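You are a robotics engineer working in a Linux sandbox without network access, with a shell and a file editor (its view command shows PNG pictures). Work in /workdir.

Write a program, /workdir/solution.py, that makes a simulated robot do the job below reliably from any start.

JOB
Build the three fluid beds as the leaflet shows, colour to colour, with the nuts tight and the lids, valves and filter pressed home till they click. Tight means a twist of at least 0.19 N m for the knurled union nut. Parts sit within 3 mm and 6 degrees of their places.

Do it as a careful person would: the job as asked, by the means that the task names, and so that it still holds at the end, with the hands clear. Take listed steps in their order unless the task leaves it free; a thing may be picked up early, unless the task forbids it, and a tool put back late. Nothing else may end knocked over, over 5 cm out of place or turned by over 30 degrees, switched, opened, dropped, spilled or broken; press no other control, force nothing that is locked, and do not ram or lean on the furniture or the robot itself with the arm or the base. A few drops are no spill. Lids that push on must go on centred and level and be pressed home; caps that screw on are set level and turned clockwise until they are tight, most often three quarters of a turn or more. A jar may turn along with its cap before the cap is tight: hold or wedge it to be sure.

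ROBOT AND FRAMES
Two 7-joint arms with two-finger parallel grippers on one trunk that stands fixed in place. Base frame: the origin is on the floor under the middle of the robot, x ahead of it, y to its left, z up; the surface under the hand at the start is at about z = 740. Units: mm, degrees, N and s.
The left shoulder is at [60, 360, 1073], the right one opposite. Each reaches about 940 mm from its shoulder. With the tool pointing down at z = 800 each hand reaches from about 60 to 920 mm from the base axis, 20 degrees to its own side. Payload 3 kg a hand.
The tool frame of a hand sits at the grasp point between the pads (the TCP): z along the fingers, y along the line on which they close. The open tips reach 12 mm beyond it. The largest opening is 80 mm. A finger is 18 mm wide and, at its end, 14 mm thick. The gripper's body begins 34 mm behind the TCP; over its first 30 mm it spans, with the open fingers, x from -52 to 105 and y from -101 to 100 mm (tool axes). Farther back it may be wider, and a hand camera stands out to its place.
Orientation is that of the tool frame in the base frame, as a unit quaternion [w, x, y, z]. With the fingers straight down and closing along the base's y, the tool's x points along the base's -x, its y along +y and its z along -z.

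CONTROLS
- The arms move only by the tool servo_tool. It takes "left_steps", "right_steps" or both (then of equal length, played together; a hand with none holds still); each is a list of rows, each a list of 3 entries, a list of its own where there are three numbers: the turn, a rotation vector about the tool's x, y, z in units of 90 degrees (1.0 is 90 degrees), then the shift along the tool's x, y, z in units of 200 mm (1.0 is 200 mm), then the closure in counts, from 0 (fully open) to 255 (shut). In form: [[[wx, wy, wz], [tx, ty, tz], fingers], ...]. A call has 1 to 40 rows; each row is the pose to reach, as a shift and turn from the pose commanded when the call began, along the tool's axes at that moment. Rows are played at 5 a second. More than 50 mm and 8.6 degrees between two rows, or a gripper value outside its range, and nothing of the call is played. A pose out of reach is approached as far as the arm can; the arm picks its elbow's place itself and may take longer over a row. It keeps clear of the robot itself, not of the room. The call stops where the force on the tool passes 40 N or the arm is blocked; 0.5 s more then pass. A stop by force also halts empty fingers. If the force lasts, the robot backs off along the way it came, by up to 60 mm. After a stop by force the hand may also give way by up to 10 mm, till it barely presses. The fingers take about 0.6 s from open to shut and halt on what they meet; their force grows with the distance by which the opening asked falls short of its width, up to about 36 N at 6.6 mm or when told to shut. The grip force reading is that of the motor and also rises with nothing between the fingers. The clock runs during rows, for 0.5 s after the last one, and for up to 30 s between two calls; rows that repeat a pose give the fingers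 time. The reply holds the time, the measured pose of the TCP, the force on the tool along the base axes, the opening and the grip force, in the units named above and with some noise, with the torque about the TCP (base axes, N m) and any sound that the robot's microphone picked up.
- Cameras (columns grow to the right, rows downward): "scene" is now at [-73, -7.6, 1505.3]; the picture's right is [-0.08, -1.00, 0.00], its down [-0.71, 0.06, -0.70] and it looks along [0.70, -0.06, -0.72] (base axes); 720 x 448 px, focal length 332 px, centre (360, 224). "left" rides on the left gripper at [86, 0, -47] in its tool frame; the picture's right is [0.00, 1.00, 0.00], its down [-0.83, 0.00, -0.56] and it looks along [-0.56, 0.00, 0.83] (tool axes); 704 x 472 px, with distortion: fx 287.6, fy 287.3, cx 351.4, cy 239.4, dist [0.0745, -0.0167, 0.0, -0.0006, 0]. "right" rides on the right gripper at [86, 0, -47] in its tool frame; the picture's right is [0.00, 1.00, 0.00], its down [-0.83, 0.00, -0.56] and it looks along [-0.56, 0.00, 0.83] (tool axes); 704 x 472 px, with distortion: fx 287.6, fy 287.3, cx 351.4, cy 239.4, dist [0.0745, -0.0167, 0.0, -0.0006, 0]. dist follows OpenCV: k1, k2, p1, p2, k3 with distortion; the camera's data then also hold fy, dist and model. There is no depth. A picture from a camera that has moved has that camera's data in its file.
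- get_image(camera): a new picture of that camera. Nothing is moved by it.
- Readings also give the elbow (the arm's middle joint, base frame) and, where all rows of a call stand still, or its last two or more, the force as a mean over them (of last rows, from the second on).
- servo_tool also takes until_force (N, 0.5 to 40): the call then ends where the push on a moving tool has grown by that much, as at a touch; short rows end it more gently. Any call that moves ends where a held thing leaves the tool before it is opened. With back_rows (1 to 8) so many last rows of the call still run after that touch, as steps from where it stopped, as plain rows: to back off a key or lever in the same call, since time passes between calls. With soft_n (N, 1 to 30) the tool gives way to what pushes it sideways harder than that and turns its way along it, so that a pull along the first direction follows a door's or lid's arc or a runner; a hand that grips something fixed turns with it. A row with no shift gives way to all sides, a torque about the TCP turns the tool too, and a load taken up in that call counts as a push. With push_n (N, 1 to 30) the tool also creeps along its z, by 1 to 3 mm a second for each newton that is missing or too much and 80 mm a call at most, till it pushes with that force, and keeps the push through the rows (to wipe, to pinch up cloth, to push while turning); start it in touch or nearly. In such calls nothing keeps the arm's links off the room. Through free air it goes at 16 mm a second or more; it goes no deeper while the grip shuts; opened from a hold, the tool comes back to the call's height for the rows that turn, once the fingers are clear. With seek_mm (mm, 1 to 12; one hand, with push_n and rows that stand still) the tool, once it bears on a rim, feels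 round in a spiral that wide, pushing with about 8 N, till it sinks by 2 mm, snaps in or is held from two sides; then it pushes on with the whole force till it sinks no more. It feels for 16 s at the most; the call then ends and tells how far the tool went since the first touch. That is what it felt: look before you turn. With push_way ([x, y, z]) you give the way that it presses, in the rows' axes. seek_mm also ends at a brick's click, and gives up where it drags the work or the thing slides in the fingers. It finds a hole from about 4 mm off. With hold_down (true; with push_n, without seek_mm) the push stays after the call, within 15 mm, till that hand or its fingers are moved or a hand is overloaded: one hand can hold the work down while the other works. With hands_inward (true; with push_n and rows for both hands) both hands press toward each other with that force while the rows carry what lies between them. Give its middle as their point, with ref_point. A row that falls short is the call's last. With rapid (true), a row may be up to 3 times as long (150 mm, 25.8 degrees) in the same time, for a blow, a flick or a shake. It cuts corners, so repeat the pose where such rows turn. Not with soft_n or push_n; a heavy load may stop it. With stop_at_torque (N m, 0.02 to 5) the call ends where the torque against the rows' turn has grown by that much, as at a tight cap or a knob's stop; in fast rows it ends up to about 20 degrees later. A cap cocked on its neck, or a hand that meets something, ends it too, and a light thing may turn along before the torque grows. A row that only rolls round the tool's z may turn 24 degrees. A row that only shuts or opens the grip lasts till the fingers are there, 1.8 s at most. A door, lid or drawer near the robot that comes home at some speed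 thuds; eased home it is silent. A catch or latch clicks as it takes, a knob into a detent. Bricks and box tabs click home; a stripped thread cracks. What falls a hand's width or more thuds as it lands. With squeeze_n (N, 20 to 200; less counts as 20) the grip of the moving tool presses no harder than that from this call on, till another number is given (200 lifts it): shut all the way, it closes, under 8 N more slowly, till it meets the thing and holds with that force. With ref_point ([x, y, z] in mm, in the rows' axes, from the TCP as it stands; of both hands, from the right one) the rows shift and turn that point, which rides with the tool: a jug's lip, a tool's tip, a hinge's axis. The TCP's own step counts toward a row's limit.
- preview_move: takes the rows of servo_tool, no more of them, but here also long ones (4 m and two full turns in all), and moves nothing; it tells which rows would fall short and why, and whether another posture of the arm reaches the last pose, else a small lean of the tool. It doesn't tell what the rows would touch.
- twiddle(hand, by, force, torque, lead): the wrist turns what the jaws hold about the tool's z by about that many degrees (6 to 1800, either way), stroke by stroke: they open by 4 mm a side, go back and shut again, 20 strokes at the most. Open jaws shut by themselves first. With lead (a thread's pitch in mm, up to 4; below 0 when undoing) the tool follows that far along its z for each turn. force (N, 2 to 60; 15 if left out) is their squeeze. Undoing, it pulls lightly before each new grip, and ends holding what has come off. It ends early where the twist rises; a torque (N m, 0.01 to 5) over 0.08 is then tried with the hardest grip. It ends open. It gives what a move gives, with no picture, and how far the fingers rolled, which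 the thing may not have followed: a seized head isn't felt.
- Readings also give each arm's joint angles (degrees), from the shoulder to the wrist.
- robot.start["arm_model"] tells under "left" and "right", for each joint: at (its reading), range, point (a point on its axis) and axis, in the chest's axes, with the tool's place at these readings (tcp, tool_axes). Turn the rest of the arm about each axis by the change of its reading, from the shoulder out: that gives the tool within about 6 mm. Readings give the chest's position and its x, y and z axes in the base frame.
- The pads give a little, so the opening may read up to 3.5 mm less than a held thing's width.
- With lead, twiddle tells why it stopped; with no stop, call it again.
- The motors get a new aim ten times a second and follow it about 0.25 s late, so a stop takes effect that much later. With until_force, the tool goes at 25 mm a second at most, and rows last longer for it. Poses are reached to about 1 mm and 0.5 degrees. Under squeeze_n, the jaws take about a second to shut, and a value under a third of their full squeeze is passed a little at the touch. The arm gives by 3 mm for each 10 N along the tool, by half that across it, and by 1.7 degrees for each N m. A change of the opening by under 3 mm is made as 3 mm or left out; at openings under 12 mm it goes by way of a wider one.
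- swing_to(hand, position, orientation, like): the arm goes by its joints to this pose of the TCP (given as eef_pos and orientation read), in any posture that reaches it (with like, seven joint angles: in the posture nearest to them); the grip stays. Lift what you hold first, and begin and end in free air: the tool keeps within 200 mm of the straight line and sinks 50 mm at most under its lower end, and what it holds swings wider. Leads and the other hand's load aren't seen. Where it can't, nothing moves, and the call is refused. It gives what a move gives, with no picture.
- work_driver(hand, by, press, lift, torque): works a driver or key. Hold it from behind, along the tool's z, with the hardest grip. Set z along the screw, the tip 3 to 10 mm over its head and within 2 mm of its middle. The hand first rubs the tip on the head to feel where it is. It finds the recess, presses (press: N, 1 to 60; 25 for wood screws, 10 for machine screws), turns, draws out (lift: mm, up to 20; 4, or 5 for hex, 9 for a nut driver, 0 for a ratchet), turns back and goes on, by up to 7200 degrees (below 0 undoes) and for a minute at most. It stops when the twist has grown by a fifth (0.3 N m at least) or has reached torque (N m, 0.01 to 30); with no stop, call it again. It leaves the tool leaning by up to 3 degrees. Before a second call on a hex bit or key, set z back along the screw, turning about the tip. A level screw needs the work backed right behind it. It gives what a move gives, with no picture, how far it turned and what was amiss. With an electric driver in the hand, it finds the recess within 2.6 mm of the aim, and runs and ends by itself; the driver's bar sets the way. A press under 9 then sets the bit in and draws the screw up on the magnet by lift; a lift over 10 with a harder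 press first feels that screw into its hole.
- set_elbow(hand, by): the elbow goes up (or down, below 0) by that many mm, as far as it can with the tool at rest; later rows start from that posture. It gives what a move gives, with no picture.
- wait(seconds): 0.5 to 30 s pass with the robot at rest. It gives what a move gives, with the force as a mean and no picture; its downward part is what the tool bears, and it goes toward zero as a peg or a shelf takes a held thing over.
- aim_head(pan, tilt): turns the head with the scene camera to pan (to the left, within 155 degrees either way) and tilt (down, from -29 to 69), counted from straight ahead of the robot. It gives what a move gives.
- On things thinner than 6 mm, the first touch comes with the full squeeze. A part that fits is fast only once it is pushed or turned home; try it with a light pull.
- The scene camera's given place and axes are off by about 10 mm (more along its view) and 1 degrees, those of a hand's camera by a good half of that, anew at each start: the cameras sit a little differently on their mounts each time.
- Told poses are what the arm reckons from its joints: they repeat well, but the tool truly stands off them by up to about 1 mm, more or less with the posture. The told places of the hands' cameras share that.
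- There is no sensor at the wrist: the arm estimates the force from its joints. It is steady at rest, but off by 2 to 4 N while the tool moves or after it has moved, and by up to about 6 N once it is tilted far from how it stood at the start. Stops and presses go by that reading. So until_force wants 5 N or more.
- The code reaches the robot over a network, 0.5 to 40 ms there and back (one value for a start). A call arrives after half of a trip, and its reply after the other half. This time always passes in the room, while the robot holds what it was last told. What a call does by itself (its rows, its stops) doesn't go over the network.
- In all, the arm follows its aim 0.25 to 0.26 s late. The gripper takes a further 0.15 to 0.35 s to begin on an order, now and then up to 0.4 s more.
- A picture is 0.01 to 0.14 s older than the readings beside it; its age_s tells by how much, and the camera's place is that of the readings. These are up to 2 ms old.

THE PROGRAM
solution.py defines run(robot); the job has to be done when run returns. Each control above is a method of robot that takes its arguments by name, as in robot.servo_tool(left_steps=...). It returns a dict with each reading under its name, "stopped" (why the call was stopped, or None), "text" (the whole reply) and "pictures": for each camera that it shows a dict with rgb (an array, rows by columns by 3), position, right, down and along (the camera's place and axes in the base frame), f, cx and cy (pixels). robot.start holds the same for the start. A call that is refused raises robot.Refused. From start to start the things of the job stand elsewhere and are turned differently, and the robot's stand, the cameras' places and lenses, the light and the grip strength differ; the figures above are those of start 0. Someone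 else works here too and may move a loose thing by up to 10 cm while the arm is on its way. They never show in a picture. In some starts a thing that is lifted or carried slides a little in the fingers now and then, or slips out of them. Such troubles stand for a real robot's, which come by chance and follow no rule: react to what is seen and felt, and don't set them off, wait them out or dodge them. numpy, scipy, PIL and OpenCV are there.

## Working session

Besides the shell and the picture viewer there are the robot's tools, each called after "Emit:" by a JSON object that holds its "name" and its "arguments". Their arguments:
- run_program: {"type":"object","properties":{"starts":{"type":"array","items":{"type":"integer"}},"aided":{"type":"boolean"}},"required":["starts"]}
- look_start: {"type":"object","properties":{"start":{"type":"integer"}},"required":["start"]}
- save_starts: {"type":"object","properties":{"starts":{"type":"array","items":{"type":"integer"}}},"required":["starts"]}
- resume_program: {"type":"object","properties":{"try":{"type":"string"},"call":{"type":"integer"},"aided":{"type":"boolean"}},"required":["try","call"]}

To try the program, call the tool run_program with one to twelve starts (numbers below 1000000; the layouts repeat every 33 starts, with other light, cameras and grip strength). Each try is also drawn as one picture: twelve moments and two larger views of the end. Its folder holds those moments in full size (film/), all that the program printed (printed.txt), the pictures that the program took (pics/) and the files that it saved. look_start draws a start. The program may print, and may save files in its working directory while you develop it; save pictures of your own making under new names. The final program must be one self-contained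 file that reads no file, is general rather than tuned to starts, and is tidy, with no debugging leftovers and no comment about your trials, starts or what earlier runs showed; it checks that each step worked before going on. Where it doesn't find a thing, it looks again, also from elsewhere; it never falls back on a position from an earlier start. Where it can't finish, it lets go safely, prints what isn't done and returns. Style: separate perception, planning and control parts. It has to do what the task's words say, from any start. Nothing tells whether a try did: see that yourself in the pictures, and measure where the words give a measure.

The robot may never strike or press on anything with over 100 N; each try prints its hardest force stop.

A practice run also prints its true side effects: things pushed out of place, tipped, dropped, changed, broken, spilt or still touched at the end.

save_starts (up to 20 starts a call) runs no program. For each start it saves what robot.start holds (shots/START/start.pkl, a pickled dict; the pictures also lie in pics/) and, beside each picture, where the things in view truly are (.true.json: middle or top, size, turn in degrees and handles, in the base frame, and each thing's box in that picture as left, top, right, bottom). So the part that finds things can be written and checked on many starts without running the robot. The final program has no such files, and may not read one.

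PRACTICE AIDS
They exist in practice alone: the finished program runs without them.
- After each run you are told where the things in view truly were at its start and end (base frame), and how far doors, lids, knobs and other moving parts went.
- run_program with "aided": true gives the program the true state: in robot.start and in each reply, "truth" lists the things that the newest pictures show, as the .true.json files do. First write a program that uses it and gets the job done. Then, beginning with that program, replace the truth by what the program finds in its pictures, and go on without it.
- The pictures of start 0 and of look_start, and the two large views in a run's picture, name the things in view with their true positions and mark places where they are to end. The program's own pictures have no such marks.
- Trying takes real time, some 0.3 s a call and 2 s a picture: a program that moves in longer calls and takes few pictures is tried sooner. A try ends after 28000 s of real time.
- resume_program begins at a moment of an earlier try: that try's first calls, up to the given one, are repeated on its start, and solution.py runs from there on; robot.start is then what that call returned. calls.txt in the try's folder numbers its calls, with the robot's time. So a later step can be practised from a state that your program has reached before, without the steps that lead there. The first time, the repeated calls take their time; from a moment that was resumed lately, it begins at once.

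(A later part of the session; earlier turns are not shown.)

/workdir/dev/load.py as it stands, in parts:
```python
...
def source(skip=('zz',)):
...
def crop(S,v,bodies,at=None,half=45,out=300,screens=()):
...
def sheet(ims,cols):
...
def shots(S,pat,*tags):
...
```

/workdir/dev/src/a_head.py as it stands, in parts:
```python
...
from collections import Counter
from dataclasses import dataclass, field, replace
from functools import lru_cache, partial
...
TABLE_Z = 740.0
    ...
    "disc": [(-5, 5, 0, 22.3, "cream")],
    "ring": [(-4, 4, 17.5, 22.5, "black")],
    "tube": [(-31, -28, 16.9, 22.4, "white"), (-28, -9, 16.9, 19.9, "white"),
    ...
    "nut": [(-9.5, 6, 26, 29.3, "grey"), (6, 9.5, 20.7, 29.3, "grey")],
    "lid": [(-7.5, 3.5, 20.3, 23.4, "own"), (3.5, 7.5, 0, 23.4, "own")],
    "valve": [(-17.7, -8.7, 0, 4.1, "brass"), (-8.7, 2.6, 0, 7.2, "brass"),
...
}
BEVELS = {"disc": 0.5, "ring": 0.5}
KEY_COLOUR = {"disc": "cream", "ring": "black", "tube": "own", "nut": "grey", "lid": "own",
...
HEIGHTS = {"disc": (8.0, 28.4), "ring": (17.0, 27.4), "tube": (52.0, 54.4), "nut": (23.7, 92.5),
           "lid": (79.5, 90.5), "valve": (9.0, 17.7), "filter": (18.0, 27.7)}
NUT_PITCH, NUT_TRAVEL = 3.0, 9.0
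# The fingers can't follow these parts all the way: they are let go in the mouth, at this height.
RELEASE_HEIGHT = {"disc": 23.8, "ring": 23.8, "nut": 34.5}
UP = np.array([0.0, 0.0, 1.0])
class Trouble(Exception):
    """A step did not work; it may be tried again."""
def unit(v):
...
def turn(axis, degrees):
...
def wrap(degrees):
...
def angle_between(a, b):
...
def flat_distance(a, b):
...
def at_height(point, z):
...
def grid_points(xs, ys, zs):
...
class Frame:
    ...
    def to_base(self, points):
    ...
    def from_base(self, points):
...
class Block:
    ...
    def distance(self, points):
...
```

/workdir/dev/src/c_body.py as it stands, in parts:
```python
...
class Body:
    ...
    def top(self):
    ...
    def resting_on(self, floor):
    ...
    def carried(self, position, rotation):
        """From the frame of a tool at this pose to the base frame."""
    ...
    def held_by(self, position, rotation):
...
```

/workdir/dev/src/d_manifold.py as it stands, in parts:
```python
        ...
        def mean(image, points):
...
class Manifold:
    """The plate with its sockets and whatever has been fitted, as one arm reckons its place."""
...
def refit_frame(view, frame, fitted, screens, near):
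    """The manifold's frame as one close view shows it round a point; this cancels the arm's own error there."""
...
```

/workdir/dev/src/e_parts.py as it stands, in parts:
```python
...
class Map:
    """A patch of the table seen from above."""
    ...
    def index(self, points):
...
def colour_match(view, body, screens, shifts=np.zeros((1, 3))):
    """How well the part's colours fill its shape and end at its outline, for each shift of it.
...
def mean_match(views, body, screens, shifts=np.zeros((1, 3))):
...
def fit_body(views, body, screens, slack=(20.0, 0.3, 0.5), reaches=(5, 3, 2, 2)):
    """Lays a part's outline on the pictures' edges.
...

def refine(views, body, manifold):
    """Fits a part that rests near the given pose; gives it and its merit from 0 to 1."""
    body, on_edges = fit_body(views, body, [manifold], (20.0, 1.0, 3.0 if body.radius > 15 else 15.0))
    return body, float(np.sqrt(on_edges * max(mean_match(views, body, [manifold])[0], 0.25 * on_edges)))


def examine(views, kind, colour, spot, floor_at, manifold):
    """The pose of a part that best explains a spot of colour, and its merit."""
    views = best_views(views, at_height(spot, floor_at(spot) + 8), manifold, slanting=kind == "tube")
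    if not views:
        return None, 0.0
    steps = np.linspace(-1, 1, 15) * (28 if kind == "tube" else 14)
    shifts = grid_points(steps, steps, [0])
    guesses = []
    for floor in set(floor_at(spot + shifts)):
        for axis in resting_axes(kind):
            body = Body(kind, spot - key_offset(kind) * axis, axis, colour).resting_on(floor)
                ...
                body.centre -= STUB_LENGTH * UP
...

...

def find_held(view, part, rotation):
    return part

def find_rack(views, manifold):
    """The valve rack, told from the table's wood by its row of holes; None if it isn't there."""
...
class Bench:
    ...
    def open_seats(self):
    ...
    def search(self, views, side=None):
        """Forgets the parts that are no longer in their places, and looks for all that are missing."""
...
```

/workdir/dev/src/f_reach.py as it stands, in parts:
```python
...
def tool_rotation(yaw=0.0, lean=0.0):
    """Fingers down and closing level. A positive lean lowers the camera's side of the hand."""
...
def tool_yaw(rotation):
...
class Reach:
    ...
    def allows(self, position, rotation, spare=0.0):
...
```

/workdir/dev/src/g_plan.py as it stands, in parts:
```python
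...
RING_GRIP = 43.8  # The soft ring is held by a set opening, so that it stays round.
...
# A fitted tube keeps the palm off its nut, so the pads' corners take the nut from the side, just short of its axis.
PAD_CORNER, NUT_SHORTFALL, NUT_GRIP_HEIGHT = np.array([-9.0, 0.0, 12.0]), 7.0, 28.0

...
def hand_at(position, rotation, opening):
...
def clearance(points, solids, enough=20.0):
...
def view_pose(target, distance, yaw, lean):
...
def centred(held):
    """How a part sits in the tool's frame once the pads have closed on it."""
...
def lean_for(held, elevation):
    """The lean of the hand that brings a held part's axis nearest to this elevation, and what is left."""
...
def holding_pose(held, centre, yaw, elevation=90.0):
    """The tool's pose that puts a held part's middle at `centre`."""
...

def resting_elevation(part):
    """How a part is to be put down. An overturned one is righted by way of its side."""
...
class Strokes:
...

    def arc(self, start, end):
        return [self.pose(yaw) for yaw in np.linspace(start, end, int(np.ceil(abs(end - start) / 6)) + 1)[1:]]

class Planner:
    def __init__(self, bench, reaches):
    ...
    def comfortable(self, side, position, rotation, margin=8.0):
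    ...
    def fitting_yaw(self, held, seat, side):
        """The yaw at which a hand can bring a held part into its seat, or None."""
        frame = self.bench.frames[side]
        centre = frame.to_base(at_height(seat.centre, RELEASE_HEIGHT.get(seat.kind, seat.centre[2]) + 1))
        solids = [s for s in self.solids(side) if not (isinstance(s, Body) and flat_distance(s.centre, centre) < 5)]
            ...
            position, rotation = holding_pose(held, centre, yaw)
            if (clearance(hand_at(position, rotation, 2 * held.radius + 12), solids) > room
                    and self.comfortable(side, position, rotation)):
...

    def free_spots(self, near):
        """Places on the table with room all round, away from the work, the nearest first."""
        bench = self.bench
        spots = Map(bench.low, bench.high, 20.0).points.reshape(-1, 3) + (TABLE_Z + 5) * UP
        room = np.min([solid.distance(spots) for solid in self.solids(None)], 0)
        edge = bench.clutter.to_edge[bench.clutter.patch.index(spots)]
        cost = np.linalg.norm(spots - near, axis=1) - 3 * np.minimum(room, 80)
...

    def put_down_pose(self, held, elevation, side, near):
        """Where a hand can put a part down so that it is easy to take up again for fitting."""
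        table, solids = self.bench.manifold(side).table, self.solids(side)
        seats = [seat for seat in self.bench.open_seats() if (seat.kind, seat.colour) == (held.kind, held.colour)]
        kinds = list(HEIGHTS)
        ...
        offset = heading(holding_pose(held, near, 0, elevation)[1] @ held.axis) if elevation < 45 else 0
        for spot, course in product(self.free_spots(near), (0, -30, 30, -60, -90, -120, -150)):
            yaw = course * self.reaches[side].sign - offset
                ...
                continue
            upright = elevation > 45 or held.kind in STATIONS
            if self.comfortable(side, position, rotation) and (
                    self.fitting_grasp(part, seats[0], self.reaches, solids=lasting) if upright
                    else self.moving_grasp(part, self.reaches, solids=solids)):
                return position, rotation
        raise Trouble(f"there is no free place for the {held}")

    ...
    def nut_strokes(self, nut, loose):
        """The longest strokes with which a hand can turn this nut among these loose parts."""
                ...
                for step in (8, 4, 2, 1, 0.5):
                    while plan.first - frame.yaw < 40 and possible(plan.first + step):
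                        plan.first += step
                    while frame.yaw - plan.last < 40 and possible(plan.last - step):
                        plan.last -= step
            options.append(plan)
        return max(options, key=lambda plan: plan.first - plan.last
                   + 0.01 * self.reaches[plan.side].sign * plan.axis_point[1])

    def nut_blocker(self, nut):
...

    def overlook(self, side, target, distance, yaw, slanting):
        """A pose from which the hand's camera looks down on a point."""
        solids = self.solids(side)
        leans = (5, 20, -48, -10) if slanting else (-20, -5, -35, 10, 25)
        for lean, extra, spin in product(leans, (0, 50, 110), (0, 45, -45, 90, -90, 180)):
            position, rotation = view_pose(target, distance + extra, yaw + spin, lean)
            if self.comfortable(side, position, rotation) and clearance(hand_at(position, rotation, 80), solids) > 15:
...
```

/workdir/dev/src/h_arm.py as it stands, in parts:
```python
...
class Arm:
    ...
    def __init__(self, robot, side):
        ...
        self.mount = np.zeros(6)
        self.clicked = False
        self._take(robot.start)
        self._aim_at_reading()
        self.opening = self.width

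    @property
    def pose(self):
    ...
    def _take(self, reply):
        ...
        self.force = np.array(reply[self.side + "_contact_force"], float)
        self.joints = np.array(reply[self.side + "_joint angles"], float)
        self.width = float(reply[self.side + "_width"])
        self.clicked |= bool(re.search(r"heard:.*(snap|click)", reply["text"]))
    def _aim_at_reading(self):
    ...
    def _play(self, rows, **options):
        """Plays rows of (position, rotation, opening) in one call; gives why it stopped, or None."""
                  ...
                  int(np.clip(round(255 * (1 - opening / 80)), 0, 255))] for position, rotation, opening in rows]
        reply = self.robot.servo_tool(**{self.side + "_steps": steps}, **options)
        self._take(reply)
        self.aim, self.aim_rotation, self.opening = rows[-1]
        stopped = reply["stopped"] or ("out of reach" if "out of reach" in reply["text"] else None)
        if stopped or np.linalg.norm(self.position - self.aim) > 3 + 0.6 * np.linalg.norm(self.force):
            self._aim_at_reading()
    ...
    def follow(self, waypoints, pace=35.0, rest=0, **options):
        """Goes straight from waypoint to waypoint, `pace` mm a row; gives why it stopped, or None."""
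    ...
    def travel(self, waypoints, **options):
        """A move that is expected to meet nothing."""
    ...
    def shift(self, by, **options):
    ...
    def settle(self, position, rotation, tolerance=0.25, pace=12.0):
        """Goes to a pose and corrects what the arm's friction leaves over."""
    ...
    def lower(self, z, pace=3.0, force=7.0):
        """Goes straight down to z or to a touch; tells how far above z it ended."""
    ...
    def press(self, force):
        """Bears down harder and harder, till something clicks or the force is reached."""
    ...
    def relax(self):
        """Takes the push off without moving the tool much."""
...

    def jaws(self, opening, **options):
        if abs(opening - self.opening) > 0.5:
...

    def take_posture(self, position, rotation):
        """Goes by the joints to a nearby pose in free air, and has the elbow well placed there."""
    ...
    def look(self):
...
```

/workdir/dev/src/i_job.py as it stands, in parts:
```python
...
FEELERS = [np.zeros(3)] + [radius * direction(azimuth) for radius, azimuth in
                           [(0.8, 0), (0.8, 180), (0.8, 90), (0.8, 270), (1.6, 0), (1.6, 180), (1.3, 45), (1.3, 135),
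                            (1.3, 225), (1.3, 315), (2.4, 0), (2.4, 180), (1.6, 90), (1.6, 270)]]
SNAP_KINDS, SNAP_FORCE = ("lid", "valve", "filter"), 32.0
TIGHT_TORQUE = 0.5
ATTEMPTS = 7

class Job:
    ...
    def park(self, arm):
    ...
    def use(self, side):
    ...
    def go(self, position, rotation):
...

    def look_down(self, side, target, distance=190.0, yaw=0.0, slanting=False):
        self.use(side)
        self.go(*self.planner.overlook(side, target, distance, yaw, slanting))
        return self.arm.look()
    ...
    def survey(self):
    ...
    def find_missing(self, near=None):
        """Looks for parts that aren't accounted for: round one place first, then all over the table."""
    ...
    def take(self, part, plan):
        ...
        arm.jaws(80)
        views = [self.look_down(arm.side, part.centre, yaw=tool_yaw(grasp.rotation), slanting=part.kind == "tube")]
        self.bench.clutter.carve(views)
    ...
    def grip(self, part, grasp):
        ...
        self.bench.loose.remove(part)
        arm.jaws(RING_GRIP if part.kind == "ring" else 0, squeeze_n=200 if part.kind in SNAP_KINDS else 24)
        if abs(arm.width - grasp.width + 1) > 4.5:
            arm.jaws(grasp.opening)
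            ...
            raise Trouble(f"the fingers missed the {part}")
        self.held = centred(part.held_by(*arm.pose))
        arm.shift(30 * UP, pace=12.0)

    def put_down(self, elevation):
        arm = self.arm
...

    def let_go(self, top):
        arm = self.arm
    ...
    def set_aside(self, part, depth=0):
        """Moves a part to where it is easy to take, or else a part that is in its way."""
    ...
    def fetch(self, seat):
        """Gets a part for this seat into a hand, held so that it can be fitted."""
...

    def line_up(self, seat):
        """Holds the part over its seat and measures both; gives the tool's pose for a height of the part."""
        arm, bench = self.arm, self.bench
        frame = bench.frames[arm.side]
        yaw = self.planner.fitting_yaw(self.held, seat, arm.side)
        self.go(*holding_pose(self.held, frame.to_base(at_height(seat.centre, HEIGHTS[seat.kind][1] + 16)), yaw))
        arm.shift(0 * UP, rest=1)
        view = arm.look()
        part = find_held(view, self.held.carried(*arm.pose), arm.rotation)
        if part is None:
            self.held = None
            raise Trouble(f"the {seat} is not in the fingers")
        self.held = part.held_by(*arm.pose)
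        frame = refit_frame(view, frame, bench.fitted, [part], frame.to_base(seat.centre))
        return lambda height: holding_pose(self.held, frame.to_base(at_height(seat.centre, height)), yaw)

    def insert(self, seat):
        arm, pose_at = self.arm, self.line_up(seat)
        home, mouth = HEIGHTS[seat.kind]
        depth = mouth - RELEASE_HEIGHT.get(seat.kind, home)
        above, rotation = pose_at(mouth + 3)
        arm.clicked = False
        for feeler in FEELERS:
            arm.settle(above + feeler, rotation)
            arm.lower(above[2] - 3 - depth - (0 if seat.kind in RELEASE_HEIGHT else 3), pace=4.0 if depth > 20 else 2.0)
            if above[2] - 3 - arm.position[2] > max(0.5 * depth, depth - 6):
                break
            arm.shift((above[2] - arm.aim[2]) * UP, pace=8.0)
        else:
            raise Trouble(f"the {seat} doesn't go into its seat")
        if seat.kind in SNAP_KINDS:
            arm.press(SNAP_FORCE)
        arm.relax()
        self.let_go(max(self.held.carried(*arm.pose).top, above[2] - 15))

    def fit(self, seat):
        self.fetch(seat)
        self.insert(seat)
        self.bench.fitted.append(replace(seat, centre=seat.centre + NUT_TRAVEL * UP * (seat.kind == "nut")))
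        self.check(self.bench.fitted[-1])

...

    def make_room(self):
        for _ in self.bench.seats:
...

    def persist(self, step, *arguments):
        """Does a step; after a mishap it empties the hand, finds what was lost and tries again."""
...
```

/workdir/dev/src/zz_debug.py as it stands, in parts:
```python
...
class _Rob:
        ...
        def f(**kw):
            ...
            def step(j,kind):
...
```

```bash
cd /workdir; tail -50 runs/010_start2/solution.py | cut -c1-220
```

```text
class Kin:
    def __init__(s,start,side):
        m=start['arm_model'][side]; o=np.array(start['chest position'])
        s.at=np.array(m['at']); s.lo,s.hi=np.array(m['range']).T; s.pt=np.array(m['point'])+o; s.ax=np.array(m['axis']); s.ax/=np.linalg.norm(s.ax,axis=1)[:,None]
        s.tcp=np.array(m['tcp'])+o; s.R=np.array(m['tool_axes']).T
    def fk(s,q):
        Rs=Rot.from_rotvec(s.ax*np.radians(q-s.at)[:,None]).as_matrix(); R=np.eye(3); t=np.zeros(3); P=np.zeros((7,3)); A=np.zeros((7,3))
        for i in range(7):
            P[i]=R@s.pt[i]+t; A[i]=R@s.ax[i]; R=R@Rs[i]; t=P[i]-R@s.pt[i]
        return R@s.tcp+t,R@s.R,P,A
    def ik(s,p,R,q,fix=None,n=40):
        q=np.array(q,float)
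        for i in range(n):
            a,b,P,A=s.fk(q); e=np.r_[p-a,200*Rot.from_matrix(R@b.T).as_rotvec()]
            if np.linalg.norm(e)<.3: return q
            J=np.vstack([np.cross(A,a-P).T,200*A.T])
            if fix is not None: J[:,fix]=0
            d=np.degrees(J.T@np.linalg.solve(J@J.T+100*np.eye(6),e)); q+=d*min(1,20/np.abs(d).max())
        return None
    def best(s,p,R,q,n=150):
        q=np.array(q,float); mid=(s.lo+s.hi)/2; half=(s.hi-s.lo)/2
        for i in range(n):
            a,b,P,A=s.fk(q); e=np.r_[p-a,200*Rot.from_matrix(R@b.T).as_rotvec()]
            J=np.vstack([np.cross(A,a-P).T,200*A.T]); Ji=J.T@np.linalg.inv(J@J.T+100*np.eye(6))
            g=30*(np.exp(-(q-s.lo)/20)-np.exp(-(s.hi-q)/20)); g[2]-=q[2]*.02; g[4]-=q[4]*.02
            nv=np.linalg.svd(J)[2][-1]
            d=np.degrees(Ji@e)+nv*np.clip(nv@g,-4,4)*(i<n-5); q+=d*min(1,15/np.abs(d).max())
        return q
def tr(A,c,names):
    A.pic()
    for t in A.shot['truth']:
        if np.hypot(*(np.array(t['centre'])-c)[:2])<25 and t['name'].split()[-1] in names: print('   ',t['name'][-4:],t['centre'],t['yaw'],t['tilt'],t['foot_top_z'])
def run(robot):
    B=Arm(robot,'right'); B.move([560,86,950]); B.move([450,-400,1000],DOWN); A=Arm(robot,'left'); c=sock(0)
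    K=Kin(pickle.load(open('/workdir/shots/2/start.pkl','rb')),'left')
    def pose(psi,z,u0=3,ph=50):
        R=tool_rot(psi,ph); return np.r_[c[:2],z]+rot(Z,psi)@[-u0,0,0]-R@[-9,0,12],R
    z=801; p,R=pose(0,z); q=K.best(p,R,[40,40,-20,100,0,20,30]); print(q)
    p1=p+[-40,0,90]; q=K.best(p1,R,q); print(q); x=Rot.from_matrix(R).as_quat()
    A.last=robot.swing_to(hand='left',position=p1.tolist(),orientation=[x[3],*x[:3]],like=q.tolist()); A.p,A.R=A.meas(); A.say('swung'); print(A.last['left_joint angles'])
    A.move(p+[-40,0,30],grip=30); A.exact(p,step=10); A.say('in'); print(A.last['left_joint angles']); tr(A,c,['nut'])
    for k in range(1,80):
        A.move(*pose(5.5,z),astep=4); A.jaws(0); m0=A.moment[2]; z-=11/120
        A.move(*pose(-5.5,z),astep=3,stop_at_torque=.5); st=A.last['stopped']; print(round(A.moment[2]-m0,2),end=' ')
        if k%10==1 or st: A.say(k*11)
        A.jaws(66)
        if k%10==1 or st: tr(A,c,['nut'])
        if st: break
    print(A.last['left_joint angles'])
    save()
```

```bash
cd /workdir; python - <<'EOF'
import re,numpy as np
out=[]
for l in open('runs/015_start6/log.txt'):
    if 'stop_at' in l:
        n=int(l.split()[0]); a=re.findall(r'\[([^\]]*)\]',l); p=np.array(a[0].split(),float); F=np.array(a[1].split(),float); M=float(re.search(r'Mz (\S+)',l)[1]); w=float(re.search(r' w (\S+)',l)[1])
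        r=p[:2]-[626.4,130.9]; out.append(f"{n}:{M+(r[0]*F[1]-r[1]*F[0])/1000:+.2f}/{w:.0f}{'S' if 'torque' in l else 'L' if 'STOP' in l else ''}")
print(' '.join(out[:130]))
EOF
tail -25 runs/015_start6/printed.txt | cut -c1-250
```

```text
361:+0.10/55 363:+0.01/55 365:+0.25/55 367:+0.09/55 369:+0.02/54 371:+0.03/55 373:+0.07/55 375:+0.07/51 377:+0.19/57 379:+0.09/55 381:+0.19/55 383:-0.05/51 385:+0.36/57 387:+0.04/51 389:+0.14/57 391:-0.07/51 393:+0.13/57 395:-0.08/38L 397:+0.13/56 399:+0.11/54 401:+0.04/54 403:+0.19/55 405:+0.03/51 407:+0.05/57 409:-0.09/55 411:+0.10/55 413:+0.17/55 415:+0.16/55 417:+0.14/55 419:-0.17/55 421:+0.26/55 423:+0.20/55 425:-0.24/55 427:+0.09/55 429:+0.13/55 431:-0.02/55 433:+0.16/55 435:-0.01/55 437:+0.17/55 439:-0.25/55 441:+0.30/55 443:+0.14/55 445:-0.01/55 447:-0.09/55 449:+0.07/52 451:+0.20/58 453:-0.02/50 455:+0.11/57 457:-0.08/55 459:+0.13/55 461:+0.16/55 463:+0.07/55 465:-0.06/55 474:+0.06/52 476:+0.20/57 478:-0.12/55 480:+0.01/55 482:-0.03/55 484:-0.10/54 486:+0.40/56 488:+0.28/48 490:+0.07/57 492:-0.04/55 494:-0.12/57S 496:+0.20/38 498:+0.89/58 500:-0.21/54S 502:+0.16/47 504:+0.22/56 506:-0.05/49S 508:+0.25/52 510:-0.36/57S 512:+0.09/28L 514:+0.11/52S 516:-0.09/40 518:+0.26/58 520:+0.21/39 522:+0.07/58S 524:+0.11/40 526:-0.05/58S 528:-0.06/46 530:-0.05/57S 532:+0.03/47 534:+0.35/58 536:+0.09/50 538:+0.26/58 540:+0.03/55S 542:+0.22/49 544:-0.21/58S 546:+0.03/32 548:-0.09/58S 550:+0.21/42 552:+0.19/58S 554:+0.19/39 556:+0.09/58S 558:-0.19/39 560:-0.05/58S 562:+0.11/40 564:-0.07/58S 566:+0.10/48 568:+0.36/58 570:+0.29/49 572:+0.33/58 574:+0.50/54 576:+0.46/54 578:+0.19/56 580:+0.06/57S 582:+0.12/40 584:+0.34/58 586:+0.64/46 588:-0.09/58S 590:-0.18/43 592:+0.10/57S 594:-0.07/39 596:+0.12/58S 598:+0.10/39 600:+0.09/58S 602:+0.23/39 604:+0.66/58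 606:+0.40/55 614:+0.14/37 616:+0.03/57S 618:+0.25/46 620:-0.13/55S 622:+0.23/50 624:+0.06/57S 626:+0.17/28L 628:+0.36/50 630:+0.55/58 632:+0.27/46
Trying again: a nut doesn't come tight.
Trying again: a nut doesn't come tight.
Trying again: a nut doesn't come tight.
Trying again: a nut doesn't come tight.
Trying again: a nut doesn't come tight.
Trying again: a nut doesn't come tight.
Giving up: a nut doesn't come tight.
ild
    self.build_step(kind)
    ~~~~~~~~~~~~~~~^^^^^^
  File "solution.py", line 1789, in build_step
    self.persist(self.tighten, nut)
    ~~~~~~~~~~~~^^^^^^^^^^^^^^^^^^^
  File "solution.py", line 1834, in g
    r=f(self,*a,**k)
  File "solution.py", line 1768, in persist
    return step(*arguments)
  File "solution.py", line 1834, in g
    r=f(self,*a,**k)
  File "solution.py", line 1740, in tighten
    raise Trouble("a nut doesn't come tight")
<run_path>.Trouble: a nut doesn't come tight

real 3370 cpu 151
```

```bash
cd /workdir/dev; python - <<'EOF'
def edit(p,*pairs):
    s=open('src/'+p).read()
    for a,b in pairs:
        if isinstance(a,tuple):
            i=s.index(a[0]); j=s.index(a[1],i) if a[1] else len(s); s=s[:i]+b+s[j:]
        else:
            assert s.count(a)==1,(p,a,s.count(a)); s=s.replace(a,b)
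    open('src/'+p,'w').write(s)
open('ed.py','w').write('''def edit(p,*pairs):
    s=open('/workdir/dev/src/'+p).read()
    for a,b in pairs:
        if isinstance(a,tuple):
            i=s.index(a[0]); j=s.index(a[1],i) if a[1] else len(s); s=s[:i]+b+s[j:]
        else:
            assert s.count(a)==1,(p,a,s.count(a)); s=s.replace(a,b)
    open('/workdir/dev/src/'+p,'w').write(s)
''')
edit('a_head.py',
 (('    "ring": [(-4','    "lid": [(-7.5'),'''    "ring": [(-4, 4, 17.2, 22.4, "black")],
    "tube": [(-31, -27.5, 17, 22.4, "white"), (-27.5, -9, 17, 20.05, "white"),
             (-9, 17.5, 17, 20.05, "own"), (17.5, 31, 17, 20.05, "white")],
    "nut": [(-9.5, 6, 26.3, 29.5, "grey"), (6, 9.5, 20.7, 29.5, "grey")],
'''),
 ('BEVELS = {"disc": 0.5, "ring": 0.5}','BEVELS = {"disc": 0.6, "ring": 0.55, "tube": 0.15, "nut": 0.2}'),
 (("# The fingers can't follow","\nUP = "),'''# The hand can't follow these parts all the way: it lets them go with its TCP at this height over the plate.
RELEASE_HEIGHT = {"disc": 36.2, "ring": 36.2, "nut": 52.0}
'''))
edit('e_parts.py',
 (('def refine(','def examine('),'''def rate(views, body, screens, on_edges):
    """A fitted part's merit from 0 to 1, by its edges and its colours."""
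    return float(np.sqrt(on_edges * max(mean_match(views, body, screens)[0], 0.25 * on_edges)))


def refine(views, body, manifold):
    """Fits a part that rests near the given pose; gives it and its merit."""
    body, on_edges = fit_body(views, body, [manifold], (20.0, 1.0, 3.0 if body.radius > 15 else 15.0))
    return body, rate(views, body, [manifold], on_edges)


def best_fit(view, guesses, screens, slack):
    """Fits each guess at a part's pose to one close view; gives the best, or None if the part isn't there."""
    fits = [fit_body([view], guess, screens, slack, (7, 5, 3, 2, 2)) for guess in guesses]
    merits = [rate([view], body, screens, on_edges) for body, on_edges in fits]
    merits[0] += 0.03
    best = fits[int(np.argmax(merits))][0]
    return best if max(merits) > 0.4 and mean_match([view], best, screens)[0] > 0.1 else None


'''),
 (('def find_held(','def find_rack('),'''def find_held(view, held, pose):
    """How a part sits in the tool's frame, where it may have slid or swung; None if it is gone."""
    pads, slides = np.array([0.0, 0.0, 6.0]), grid_points(range(-8, 9, 2), [0], range(-4, 13, 2))
    guesses = []
    for swing in range(-40, 41, 10):
        pivot = turn([0, 1, 0], swing)
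        swung = held.carried(pads - pivot @ pads, pivot)
        match = colour_match(view, swung.carried(*pose), [], slides @ pose[1].T)[0]
        match -= 0.005 * np.linalg.norm(slides, axis=1)
        guesses.append((match.max(), replace(swung, centre=swung.centre + slides[match.argmax()])))
    guesses = [held] + [body for _, body in sorted(guesses, key=lambda guess: -guess[0])[:3]]
    seen = best_fit(view, [body.carried(*pose) for body in guesses], [], (1.0, 1.0, 3.0))
    if seen is None:
        return None
    seen = seen.held_by(*pose)
    # What little differs from the grasp is as likely the picture's error as the grasp's.
    if np.abs(seen.centre - held.centre).max() < 2 and angle_between(seen.axis, held.axis) < 3:
        seen.centre += (held.centre - seen.centre) * [0.5, 0, 0.5]
        seen.axis = unit(seen.axis + 2 * held.axis)
    return replace(seen, axis=centred(seen).axis)


def find_seated(view, seat, manifold):
    """The part in a seat, which may stand too high or cocked there; None if the seat is empty."""
    place = manifold.frame.to_base(seat.centre)
    guesses = [replace(seat, centre=place + rise * UP) for rise in (0, 3, 6, 9, 12, 16, 20)]
    return best_fit(view, guesses, [manifold], (0.1, 5.0, 3.0))


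'''))
edit('g_plan.py',
 ('np.array([-9.0, 0.0, 12.0]), 7.0, 28.0','np.array([-9.0, 0.0, 12.0]), 4.0, 28.0'),
 ('def resting_elevation(part):','''def fitting_pose(held, seat, frame, yaw):
    """The tool's pose when it has brought a held part as far into its seat as it can."""
    position, rotation = holding_pose(held, frame.to_base(seat.centre), yaw)
    return at_height(position, max(position[2], frame.origin[2] + RELEASE_HEIGHT.get(seat.kind, 0))), rotation


def resting_pose(held, spot, yaw, elevation):
    """The tool's pose that puts a held part on this spot of the table, or as near it as the fingers allow."""
    part = held.carried(*holding_pose(held, spot, yaw, elevation)).resting_on(spot[2])
    position, rotation = holding_pose(held, part.centre, yaw, elevation)
    return position + max(spot[2] + 1 - hand_at(position, rotation, 70)[:, 2].min(), 0) * UP, rotation


def resting_elevation(part):'''),
 (('    def arc(self, start, end):','class Planner'),'''    def arc(self, start, end, shift=np.zeros(3), sink=0.0):
        shares = np.linspace(0, 1, int(np.ceil(abs(end - start) / 6)) + 1)[1:]
        poses = [self.pose(start + (end - start) * share) for share in shares]
        return [(position + shift - sink * share * UP, rotation) for (position, rotation), share in zip(poses, shares)]


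'''),
 (('        centre = frame.to_base(at_height(seat.centre, RELEASE','            if (clearance(hand_at(position, rotation, 2 * held'),'''        centre = frame.to_base(seat.centre)
        solids = [s for s in self.solids(side) if not (isinstance(s, Body) and flat_distance(s.centre, centre) < 5)]
        for room, yaw in product((8, 3), (0, -20, 20, -45, 45, -70, -90)):
            yaw = frame.yaw + self.reaches[side].sign * yaw
            position, rotation = fitting_pose(held, seat, frame, yaw)
'''),
 ('''        spots = Map(bench.low, bench.high, 20.0).points.reshape(-1, 3) + (TABLE_Z + 5) * UP
        room = np.min([solid.distance(spots) for solid in self.solids(None)], 0)
''','''        spots = Map(bench.low, bench.high, 20.0).points.reshape(-1, 3) + bench.manifold(side).table * UP
        room = np.min([solid.distance(spots + 5 * UP) for solid in self.solids(side)], 0)
'''),
 ('def free_spots(self, near):','def free_spots(self, side, near):'),
 (('    def put_down_pose(','        seats = [seat for'),'''    def resting_place(self, held, elevation, side, near):
        """The spot and yaw at which a hand can put a part down so that it is easy to take up again for fitting."""
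        solids = self.solids(side)
'''),
 (('        for spot, course in product(self.free_spots','            upright = elevation'),'''        for spot, course in product(self.free_spots(side, near), (0, -30, 30, -60, -90, -120, -150)):
            yaw = course * self.reaches[side].sign - offset
            pose = resting_pose(held, spot, yaw, elevation)
            if not self.reaches[side].allows(*pose, 25) or clearance(hand_at(*pose, 70), solids) < 8:
                continue
            part = held.carried(*pose).resting_on(spot[2])
'''),
 ('''            if self.comfortable(side, position, rotation) and (
                    self.fitting_grasp''','''            if self.comfortable(side, *pose) and (
                    self.fitting_grasp'''),
 ('''                return position, rotation
        raise Trouble(f"there is no free place''','''                return spot, yaw
        raise Trouble(f"there is no free place'''),
 ('''                    while plan.first - frame.yaw < 40 and''','''                    while plan.first - frame.yaw < 32 and'''),
 ('''                    while frame.yaw - plan.last < 40 and''','''                    while frame.yaw - plan.last < 32 and'''),
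 ('''key=lambda plan: plan.first - plan.last
''','''key=lambda plan: min(plan.first - plan.last, 30)
'''),
 ('leans = (5, 20, -48, -10) if slanting else (-20, -5, -35, 10, 25)\n        for lean, extra, spin in product(leans,','for more, extra, spin in product((0, 15, -15, 30, -30, 45, -55),'),
 ('def overlook(self, side, target, distance, yaw, slanting):','def overlook(self, side, target, distance, yaw, lean):'),
 ('view_pose(target, distance + extra, yaw + spin, lean)','view_pose(target, distance + extra, yaw + spin, np.clip(lean + more, -50, 50))'),
 ('''"""A pose from which the hand's camera looks down on a point."""''','''"""A pose, as near to the wish as may be, from which the hand's camera looks down on a point."""'''),
)
edit('h_arm.py',
 ('        self.clicked = False\n','        self.clicked = self.dropped = False\n'),
 ('        self.joints = np.array(reply[self.side + "_joint angles"], float)\n','        self.moment = np.array(reply[self.side + "_moment"], float)\n'),
 ('''        reply = self.robot.servo_tool(**{self.side + "_steps": steps}, **options)
''','''        try:
            reply = self.robot.servo_tool(**{self.side + "_steps": steps}, **options)
        except self.robot.Refused as refusal:
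            raise Trouble(f"a move was refused: {refusal}") from refusal
'''),
 ('''            self._aim_at_reading()
        return stopped
''','''            self._aim_at_reading()
        self.dropped |= "left the tool" in (stopped or "")
        return stopped
'''),
 (('    def jaws(self','    def take_posture'),'''    def jaws(self, opening, then=()):
        """Sets the opening, and then goes through any poses that are given."""
        if abs(opening - self.opening) > 0.5 or then:
            here = self.aim, self.aim_rotation
            self._play([(*pose, min(opening, 80.0)) for pose in [here] + (list(then) or [here])])

    def shut(self, squeeze=200):
        self._play([(self.aim, self.aim_rotation, 0.0)] * 2, squeeze_n=squeeze)

    def twist(self, arc, axis_point, limit):
        """Turns what is gripped clockwise along an arc, up to a torque; gives the torque about the upright axis."""
        def torque():
            return (self.moment + np.cross(self.position - axis_point, self.force) / 1000)[2]

        before = torque()
        stopped = self._play([(*pose, self.opening) for pose in arc], stop_at_torque=limit)
        if stopped and "torque" not in stopped and "left the tool" not in stopped:
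            raise Trouble(f"the {self.side} arm was stopped: {stopped}")
        return limit if "torque" in (stopped or "") else torque() - before

'''))
edit('i_job.py',
 ('TIGHT_TORQUE = 0.5\n','''# The opening at which the fingertips bear on a part's top.
TAMP_OPENING = {"disc": 10, "ring": 10, "tube": 22, "nut": 45, "lid": 10, "valve": 0, "filter": 0}
TIGHT_TORQUE, TORQUE_LIMIT = 0.32, 0.5
'''),
 ('yaw=0.0, slanting=False):','yaw=0.0, lean=-20.0):'),
 ('target, distance, yaw, slanting))','target, distance, yaw, lean))'),
 ('yaw=tool_yaw(grasp.rotation), slanting=part.kind == "tube")]','190, tool_yaw(grasp.rotation), 5 if part.kind == "tube" else -20)]'),
 ('''        arm.jaws(RING_GRIP if part.kind == "ring" else 0, squeeze_n=200 if part.kind in SNAP_KINDS else 24)
''','''        if part.kind == "ring":
            arm.jaws(RING_GRIP)
        else:
            arm.shut(200 if part.kind in SNAP_KINDS else 24)
'''),
 ('''        self.held = centred(part.held_by(*arm.pose))
''','''        self.held, arm.dropped = centred(part.held_by(*arm.pose)), False
'''),
 (('    def put_down(self','    def let_go'),'''    def look_at_held(self):
        """Brings the held part's pose in the fingers up to date; gives the view."""
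        self.arm.shift(0 * UP, rest=1)
        view, part = self.arm.look(), self.held
        self.held = find_held(view, part, self.arm.pose)
        if self.held is None and self.arm.opening == 0 and self.arm.width > 6:
            self.held = part
        if self.held is None:
            raise Trouble(f"the {part} is not in the fingers")
        return view

    def put_down(self, elevation):
        arm = self.arm
        spot, yaw = self.planner.resting_place(self.held, elevation, arm.side, arm.position)
        self.go(*resting_pose(self.held, spot + 22 * UP, yaw, elevation))
        self.look_at_held()
        position, rotation = resting_pose(self.held, spot, yaw, elevation)
        arm.travel([(position + 15 * UP, rotation)])
        arm.lower(position[2] + 0.3)
        arm.relax()
        self.bench.loose.append(self.held.carried(*arm.pose).resting_on(spot[2]))
        self.let_go(self.bench.loose[-1].top)

'''),
 (('    def line_up(self','    def make_room'),'''    def line_up(self, seat):
        """Holds the part over its seat and measures both; gives the tool's last pose and how far in the part is then."""
        arm, bench = self.arm, self.bench
        frame, mouth = bench.frames[arm.side], at_height(seat.centre, HEIGHTS[seat.kind][1])
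        yaw = self.planner.fitting_yaw(self.held, seat, arm.side)
        if yaw is not None:
            self.go(*holding_pose(self.held, frame.to_base(mouth) + 16 * UP, yaw))
            view = self.look_at_held()
            frame = refit_frame(view, frame, bench.fitted, [self.held.carried(*arm.pose)], frame.to_base(seat.centre))
        if yaw is None or lean_for(self.held, 90)[1] > 2 or self.planner.fitting_yaw(self.held, seat, arm.side) is None:
            raise Trouble(f"the {seat} sits badly in the fingers")
        position, rotation = fitting_pose(self.held, seat, frame, yaw)
        return position, rotation, holding_pose(self.held, frame.to_base(mouth), yaw)[0][2] - position[2]

    def insert(self, seat):
        arm = self.arm
        position, rotation, depth = self.line_up(seat)
        above = position + (depth + 3) * UP
        arm.clicked = False
        for feeler in FEELERS:
            arm.settle(above + feeler, rotation)
            arm.lower(position[2] - (0 if seat.kind in RELEASE_HEIGHT else 3), pace=4.0 if depth > 20 else 2.0)
            if arm.position[2] - position[2] < min(0.5 * depth, 6):
                break
            arm.shift((above[2] - arm.aim[2]) * UP, pace=8.0)
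        else:
            raise Trouble(f"the {seat} doesn't go into its seat")
        if seat.kind in SNAP_KINDS:
            arm.press(SNAP_FORCE)
        arm.relax()
        self.let_go(max(self.held.carried(*arm.pose).top, above[2] - 15))

    def fit(self, seat):
        self.fetch(seat)
        self.insert(seat)
        self.bench.fitted.append(replace(seat, centre=seat.centre + NUT_TRAVEL * UP * (seat.kind == "nut")))
        self.check(self.bench.fitted[-1])

    def inspect(self, body):
        """Looks at a fitted part, if need be from several sides; gives it as seen and how far too high it stands."""
        bench, side = self.bench, self.arm.side
        frame, others = bench.frames[side], [other for other in bench.fitted if other is not body]
        for yaw in (0, -35, 35):
            view = self.look_down(side, frame.to_base(body.centre), 150, yaw, 0 if body.kind in ("disc", "ring") else 18)
            manifold = Manifold(refit_frame(view, frame, bench.fitted, [], frame.to_base(body.centre)), others)
            seen = find_seated(view, body, manifold)
            if seen:
                return seen, manifold.frame.from_base(seen.centre)[2] - body.centre[2]
        bench.fitted.remove(body)
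        raise Trouble(f"the {body} is not in its seat")

    def check(self, body):
        """Makes sure that a part sits right and, if it is a push fit, has been pressed home."""
        pressed = self.arm.clicked or body.kind not in SNAP_KINDS
        for remaining in (2, 1, 0):
            seen, rise = self.inspect(body)
            if pressed and rise < 2.8 and seen.tilt < 6:
                return
            if remaining:
                self.tamp(seen, rise)
                pressed = True
        self.bench.fitted.remove(body)
        self.bench.loose.append(seen)
        raise Trouble(f"the {body} doesn't go home")

    def tamp(self, part, rise):
        """Presses on a part's top with the fingertips."""
        arm = self.arm
        position, rotation = self.planner.tamping_pose(part, TAMP_OPENING[part.kind], arm.side)
        arm.jaws(TAMP_OPENING[part.kind])
        self.go(position + 8 * UP, rotation)
        arm.settle(position + 4 * UP, rotation, 0.4)
        arm.clicked = False
        arm.lower(position[2] - rise - 8, pace=2.0)
        arm.press(SNAP_FORCE if part.kind in SNAP_KINDS else 8)
        arm.shift(25 * UP, pace=12.0)
        arm.jaws(60)

    def tighten(self, nut):
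        for _ in range(6):
            plan = self.planner.nut_strokes(nut, self.bench.loose)
            if plan.first - plan.last > 8:
                break
            self.set_aside(self.planner.nut_blocker(nut))
        arm, middle = self.use(plan.side), (plan.first + plan.last) / 2
        position, rotation = plan.pose(middle)
        arm.jaws(68)
        self.go(position + 130 * UP, tool_rotation(middle, 25))
        arm.take_posture(position + 130 * UP, rotation)
        arm.settle(position + 70 * UP, rotation, 0.5, 20.0)
        try:
            if arm.lower(position[2], pace=5.0) > 3:
                raise Trouble("the hand met something beside a nut")
            self.run_down(plan, middle)
        finally:
            arm.jaws(68, then=plan.arc(middle + wrap(tool_yaw(arm.rotation) - middle), middle))
            arm.follow([(position + 90 * UP, rotation)], pace=15.0)
        nut.centre = at_height(nut.centre, HEIGHTS["nut"][0])
        if self.inspect(nut)[1] > 2.5:
            raise Trouble("a nut is not down")
        self.tight.append(nut)

    def run_down(self, plan, yaw):
        """Turns a nut stroke by stroke, till it has had its full travel and several strokes have met a firm twist."""
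        arm, needed = self.arm, 360 * NUT_TRAVEL / NUT_PITCH
        turned, torques, drift = 0.0, [], np.zeros(3)
        while turned < needed or np.mean(torques[-4:]) < TIGHT_TORQUE:
            if turned > 2 * needed:
                raise Trouble("a nut doesn't come tight")
            arm.jaws(66, then=plan.arc(yaw, plan.first, drift))
            drift += 0.4 * np.clip(plan.pose(plan.first)[0] - arm.position, -2, 2)
            arm.shut()
            sink = 0.5 + NUT_PITCH * (plan.first - plan.last) / 360
            torques.append(arm.twist(plan.arc(plan.first, plan.last, drift, sink), plan.axis_point, TORQUE_LIMIT))
            yaw = plan.first + wrap(tool_yaw(arm.rotation) - plan.first)
            turned += plan.first - plan.last

'''),
 (('    def persist(self',None),'''    def empty_hand(self):
        if self.arm.dropped or self.arm.width < 6:
            self.held = None
        if self.held:
            self.put_down(resting_elevation(self.held.carried(*self.arm.pose)))

    def persist(self, step, *arguments):
        """Does a step; after a mishap it empties the hand, finds what was lost and tries again."""
        for remaining in range(ATTEMPTS - 1, -1, -1):
            try:
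                self.empty_hand()
                self.find_missing(self.arm.position)
                return step(*arguments)
            except Trouble as trouble:
                if not remaining:
                    raise
                print(f"Trying again: {trouble}.")

    def build(self):
        self.survey()
        for kind in HEIGHTS:
            self.build_step(kind)

    def build_step(self, kind):
        if kind == "tube":
            self.persist(self.make_room)
        for seat in self.bench.open_seats():
            if seat.kind == kind:
                self.persist(self.fit, seat)
        for nut in self.slack_nuts():
            self.persist(self.tighten, nut)

    def slack_nuts(self):
        return [body for body in self.bench.fitted if body.kind == "nut" and body not in self.tight]

    def left_to_do(self):
        if self.bench is None:
            return "everything"
        counts = Counter([f"fit {seat}" for seat in self.bench.open_seats()] + ["tighten nut"] * len(self.slack_nuts()))
        return ", ".join(f"{step} ({count})" for step, count in counts.items())

    def withdraw(self):
        """Puts down whatever is held and takes the hand away."""
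        if self.arm:
            with suppress(Trouble):
                self.empty_hand()
            with suppress(Trouble):
                self.park(self.arm)


def run(robot):
    job = Job(robot)
    try:
        job.build()
        print("The three fluid beds are built.")
    except Trouble as trouble:
        print(f"Stopped: {trouble}. Not done: {job.left_to_do()}.")
    job.withdraw()
'''))
edit('a_head.py',('from dataclasses','from contextlib import suppress\nfrom dataclasses'))
EOF
cat > t_check.py <<'EOF'
from load import *
S=source(); ims=[]
for r in shots(S,sys.argv[1],'check','inspect'):
    v=r['view']; fr=r['frame']; sight=v.axes@S.unit([0,np.sin(np.radians(-11)),1])
    body=r.get('subject') or r['fitted'][-1]
    m=S.Manifold(S.refit_frame(v,fr,r['fitted'],[],fr.to_base(body.centre)),[b for b in r['fitted'] if b is not body])
    t=time.time(); f=S.find_seated(v,body,m); t=time.time()-t
    if f is None: print(r['file'],body,'NONE'); continue
    _,sh=S.fit_body([v],f,[m],(.1,5,3),(2,))
    print(r['file'],str(body).ljust(12),m.frame.from_base(f.centre)-body.centre,'tilt %.1f edges %.2f col %.2f  %.2fs'%(f.tilt,sh,S.mean_match([v],f,[m])[0],t),m.frame.origin-fr.origin)
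    ims.append(crop(S,v,[f],half=42,out=300,screens=[m]))
sheet(ims[:20],5)
for r in shots(S,sys.argv[1],'line_up','put_down'):
    v=r['view']; p,R,w=r['tool']; t=time.time(); h=S.find_held(v,r['held'],(p,R)); t=time.time()-t
    if h is None: print(r['file'],'NONE'); continue
    rng=np.random.default_rng(0); errs=[]
    for k in range(4):
        g=r['held'].carried(rng.uniform([-6,0,-8],[6,0,2]),S.turn([0,1,0],rng.uniform(-20,20))); h2=S.find_held(v,g,(p,R))
        errs.append('none' if h2 is None else '%.1f/%.0f'%(np.linalg.norm(h2.centre-h.centre),S.angle_between(h2.axis,h.axis)))
    print(r['file'],str(h).ljust(12),h.centre-r['held'].centre,np.degrees(h.axis-r['held'].axis),'%.2fs'%t,*errs)
EOF
rm -f /tmp/m.png; python t_check.py '01[45]_start6'
```

```text
014_start6/v0083.pkl disc         [-0.02 -0.01  0.03] tilt 1.5 edges 0.79 col 0.70  0.09s [ 0.12 -0.03 -0.03]
014_start6/v0107.pkl disc         [-0.05 -0.02  0.62] tilt 1.9 edges 0.84 col 0.71  0.08s [0.1  0.25 0.02]
014_start6/v0133.pkl disc         [-0.01  0.   -0.69] tilt 1.0 edges 0.71 col 0.68  0.08s [0.   0.1  0.09]
014_start6/v0154.pkl ring         [-0.01 -0.01  7.55] tilt 1.3 edges 0.63 col 0.71  0.11s [0.13 0.14 0.  ]
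014_start6/v0179.pkl ring         [-0.08  0.02  7.69] tilt 1.0 edges 0.64 col 0.72  0.10s [ 0.11  0.08 -0.06]
014_start6/v0206.pkl ring         [0.08 0.01 7.03] tilt 5.1 edges 0.71 col 0.73  0.10s [-0.05 -0.06 -0.  ]
015_start6/v0233.pkl purple tube  [-0.02  0.17 -0.35] tilt 1.6 edges 0.69 col 0.66  0.14s [-0.2  -0.13  0.  ]
015_start6/v0257.pkl green tube   [-0.02  0.27 -0.71] tilt 1.0 edges 0.78 col 0.69  0.15s [ 0.05  0.16 -0.26]
015_start6/v0279.pkl orange tube  [-0.03  0.19 -0.75] tilt 0.7 edges 0.77 col 0.70  0.16s [0.36 0.09 0.02]
015_start6/v0303.pkl nut          [ 0.02  0.03 -1.02] tilt 1.1 edges 0.70 col 0.47  0.13s [-0.11  0.14  0.15]
015_start6/v0327.pkl nut          [-0.01  0.03 -0.03] tilt 1.6 edges 0.75 col 0.49  0.13s [0.12 0.05 0.14]
015_start6/v0355.pkl nut          [0.   0.02 0.23] tilt 2.2 edges 0.77 col 0.41  0.14s [0.27 0.08 0.04]
014_start6/v0074.pkl disc         [-0.2   0.82 -0.35] [0.68 0.   0.  ] 0.07s 0.7/1 2.5/1 2.2/2 2.3/1
014_start6/v0098.pkl disc         [ 3.54  0.53 -4.45] [-2.94  0.    0.09] 0.07s 5.9/4 2.9/2 7.5/6 3.3/3
014_start6/v0122.pkl disc         [-0.12  0.31 -0.55] [ 0.67  0.   -0.  ] 0.07s 2.1/1 5.6/3 1.3/1 5.1/3
014_start6/v0147.pkl ring         [-0.24  0.7  -0.7 ] [0.31 0.   0.  ] 0.07s 0.8/1 4.0/2 1.0/1 2.9/1
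014_start6/v0169.pkl ring         [-0.29  0.58 -0.65] [ 0.36  0.   -0.  ] 0.07s 2.4/0 5.0/3 1.1/1 2.2/0
014_start6/v0195.pkl ring         [-0.51  0.6  -0.32] [0.25 0.   0.  ] 0.07s 1.6/1 11.5/31 1.1/1 2.0/1
015_start6/v0222.pkl purple tube  [ 0.4   1.01 -0.01] [ 0.2  0.  -0. ] 0.10s 1.9/1 2.8/1 3.1/2 1.9/1
015_start6/v0246.pkl green tube   [0.45 0.92 0.  ] [0.2 0.  0. ] 0.10s 1.2/8 3.4/9 0.5/0 1.9/1
015_start6/v0271.pkl orange tube  [ 0.6   0.98 -0.21] [0.28 0.   0.  ] 0.11s 0.6/1 2.4/1 0.7/1 0.8/1
015_start6/v0292.pkl nut          [ 0.3   0.66 -0.22] [0.43 0.   0.  ] 0.07s 0.6/1 0.6/1 0.5/1 0.5/1
015_start6/v0316.pkl nut          [-0.23  0.55 -0.25] [ 0.3 -0.   0. ] 0.07s 0.9/0 5.9/0 0.4/1 6.4/2
015_start6/v0344.pkl nut          [-0.28  0.92 -0.12] [ 0.47 -0.    0.  ] 0.07s 0.3/1 2.6/0 0.7/1 1.1/0
```

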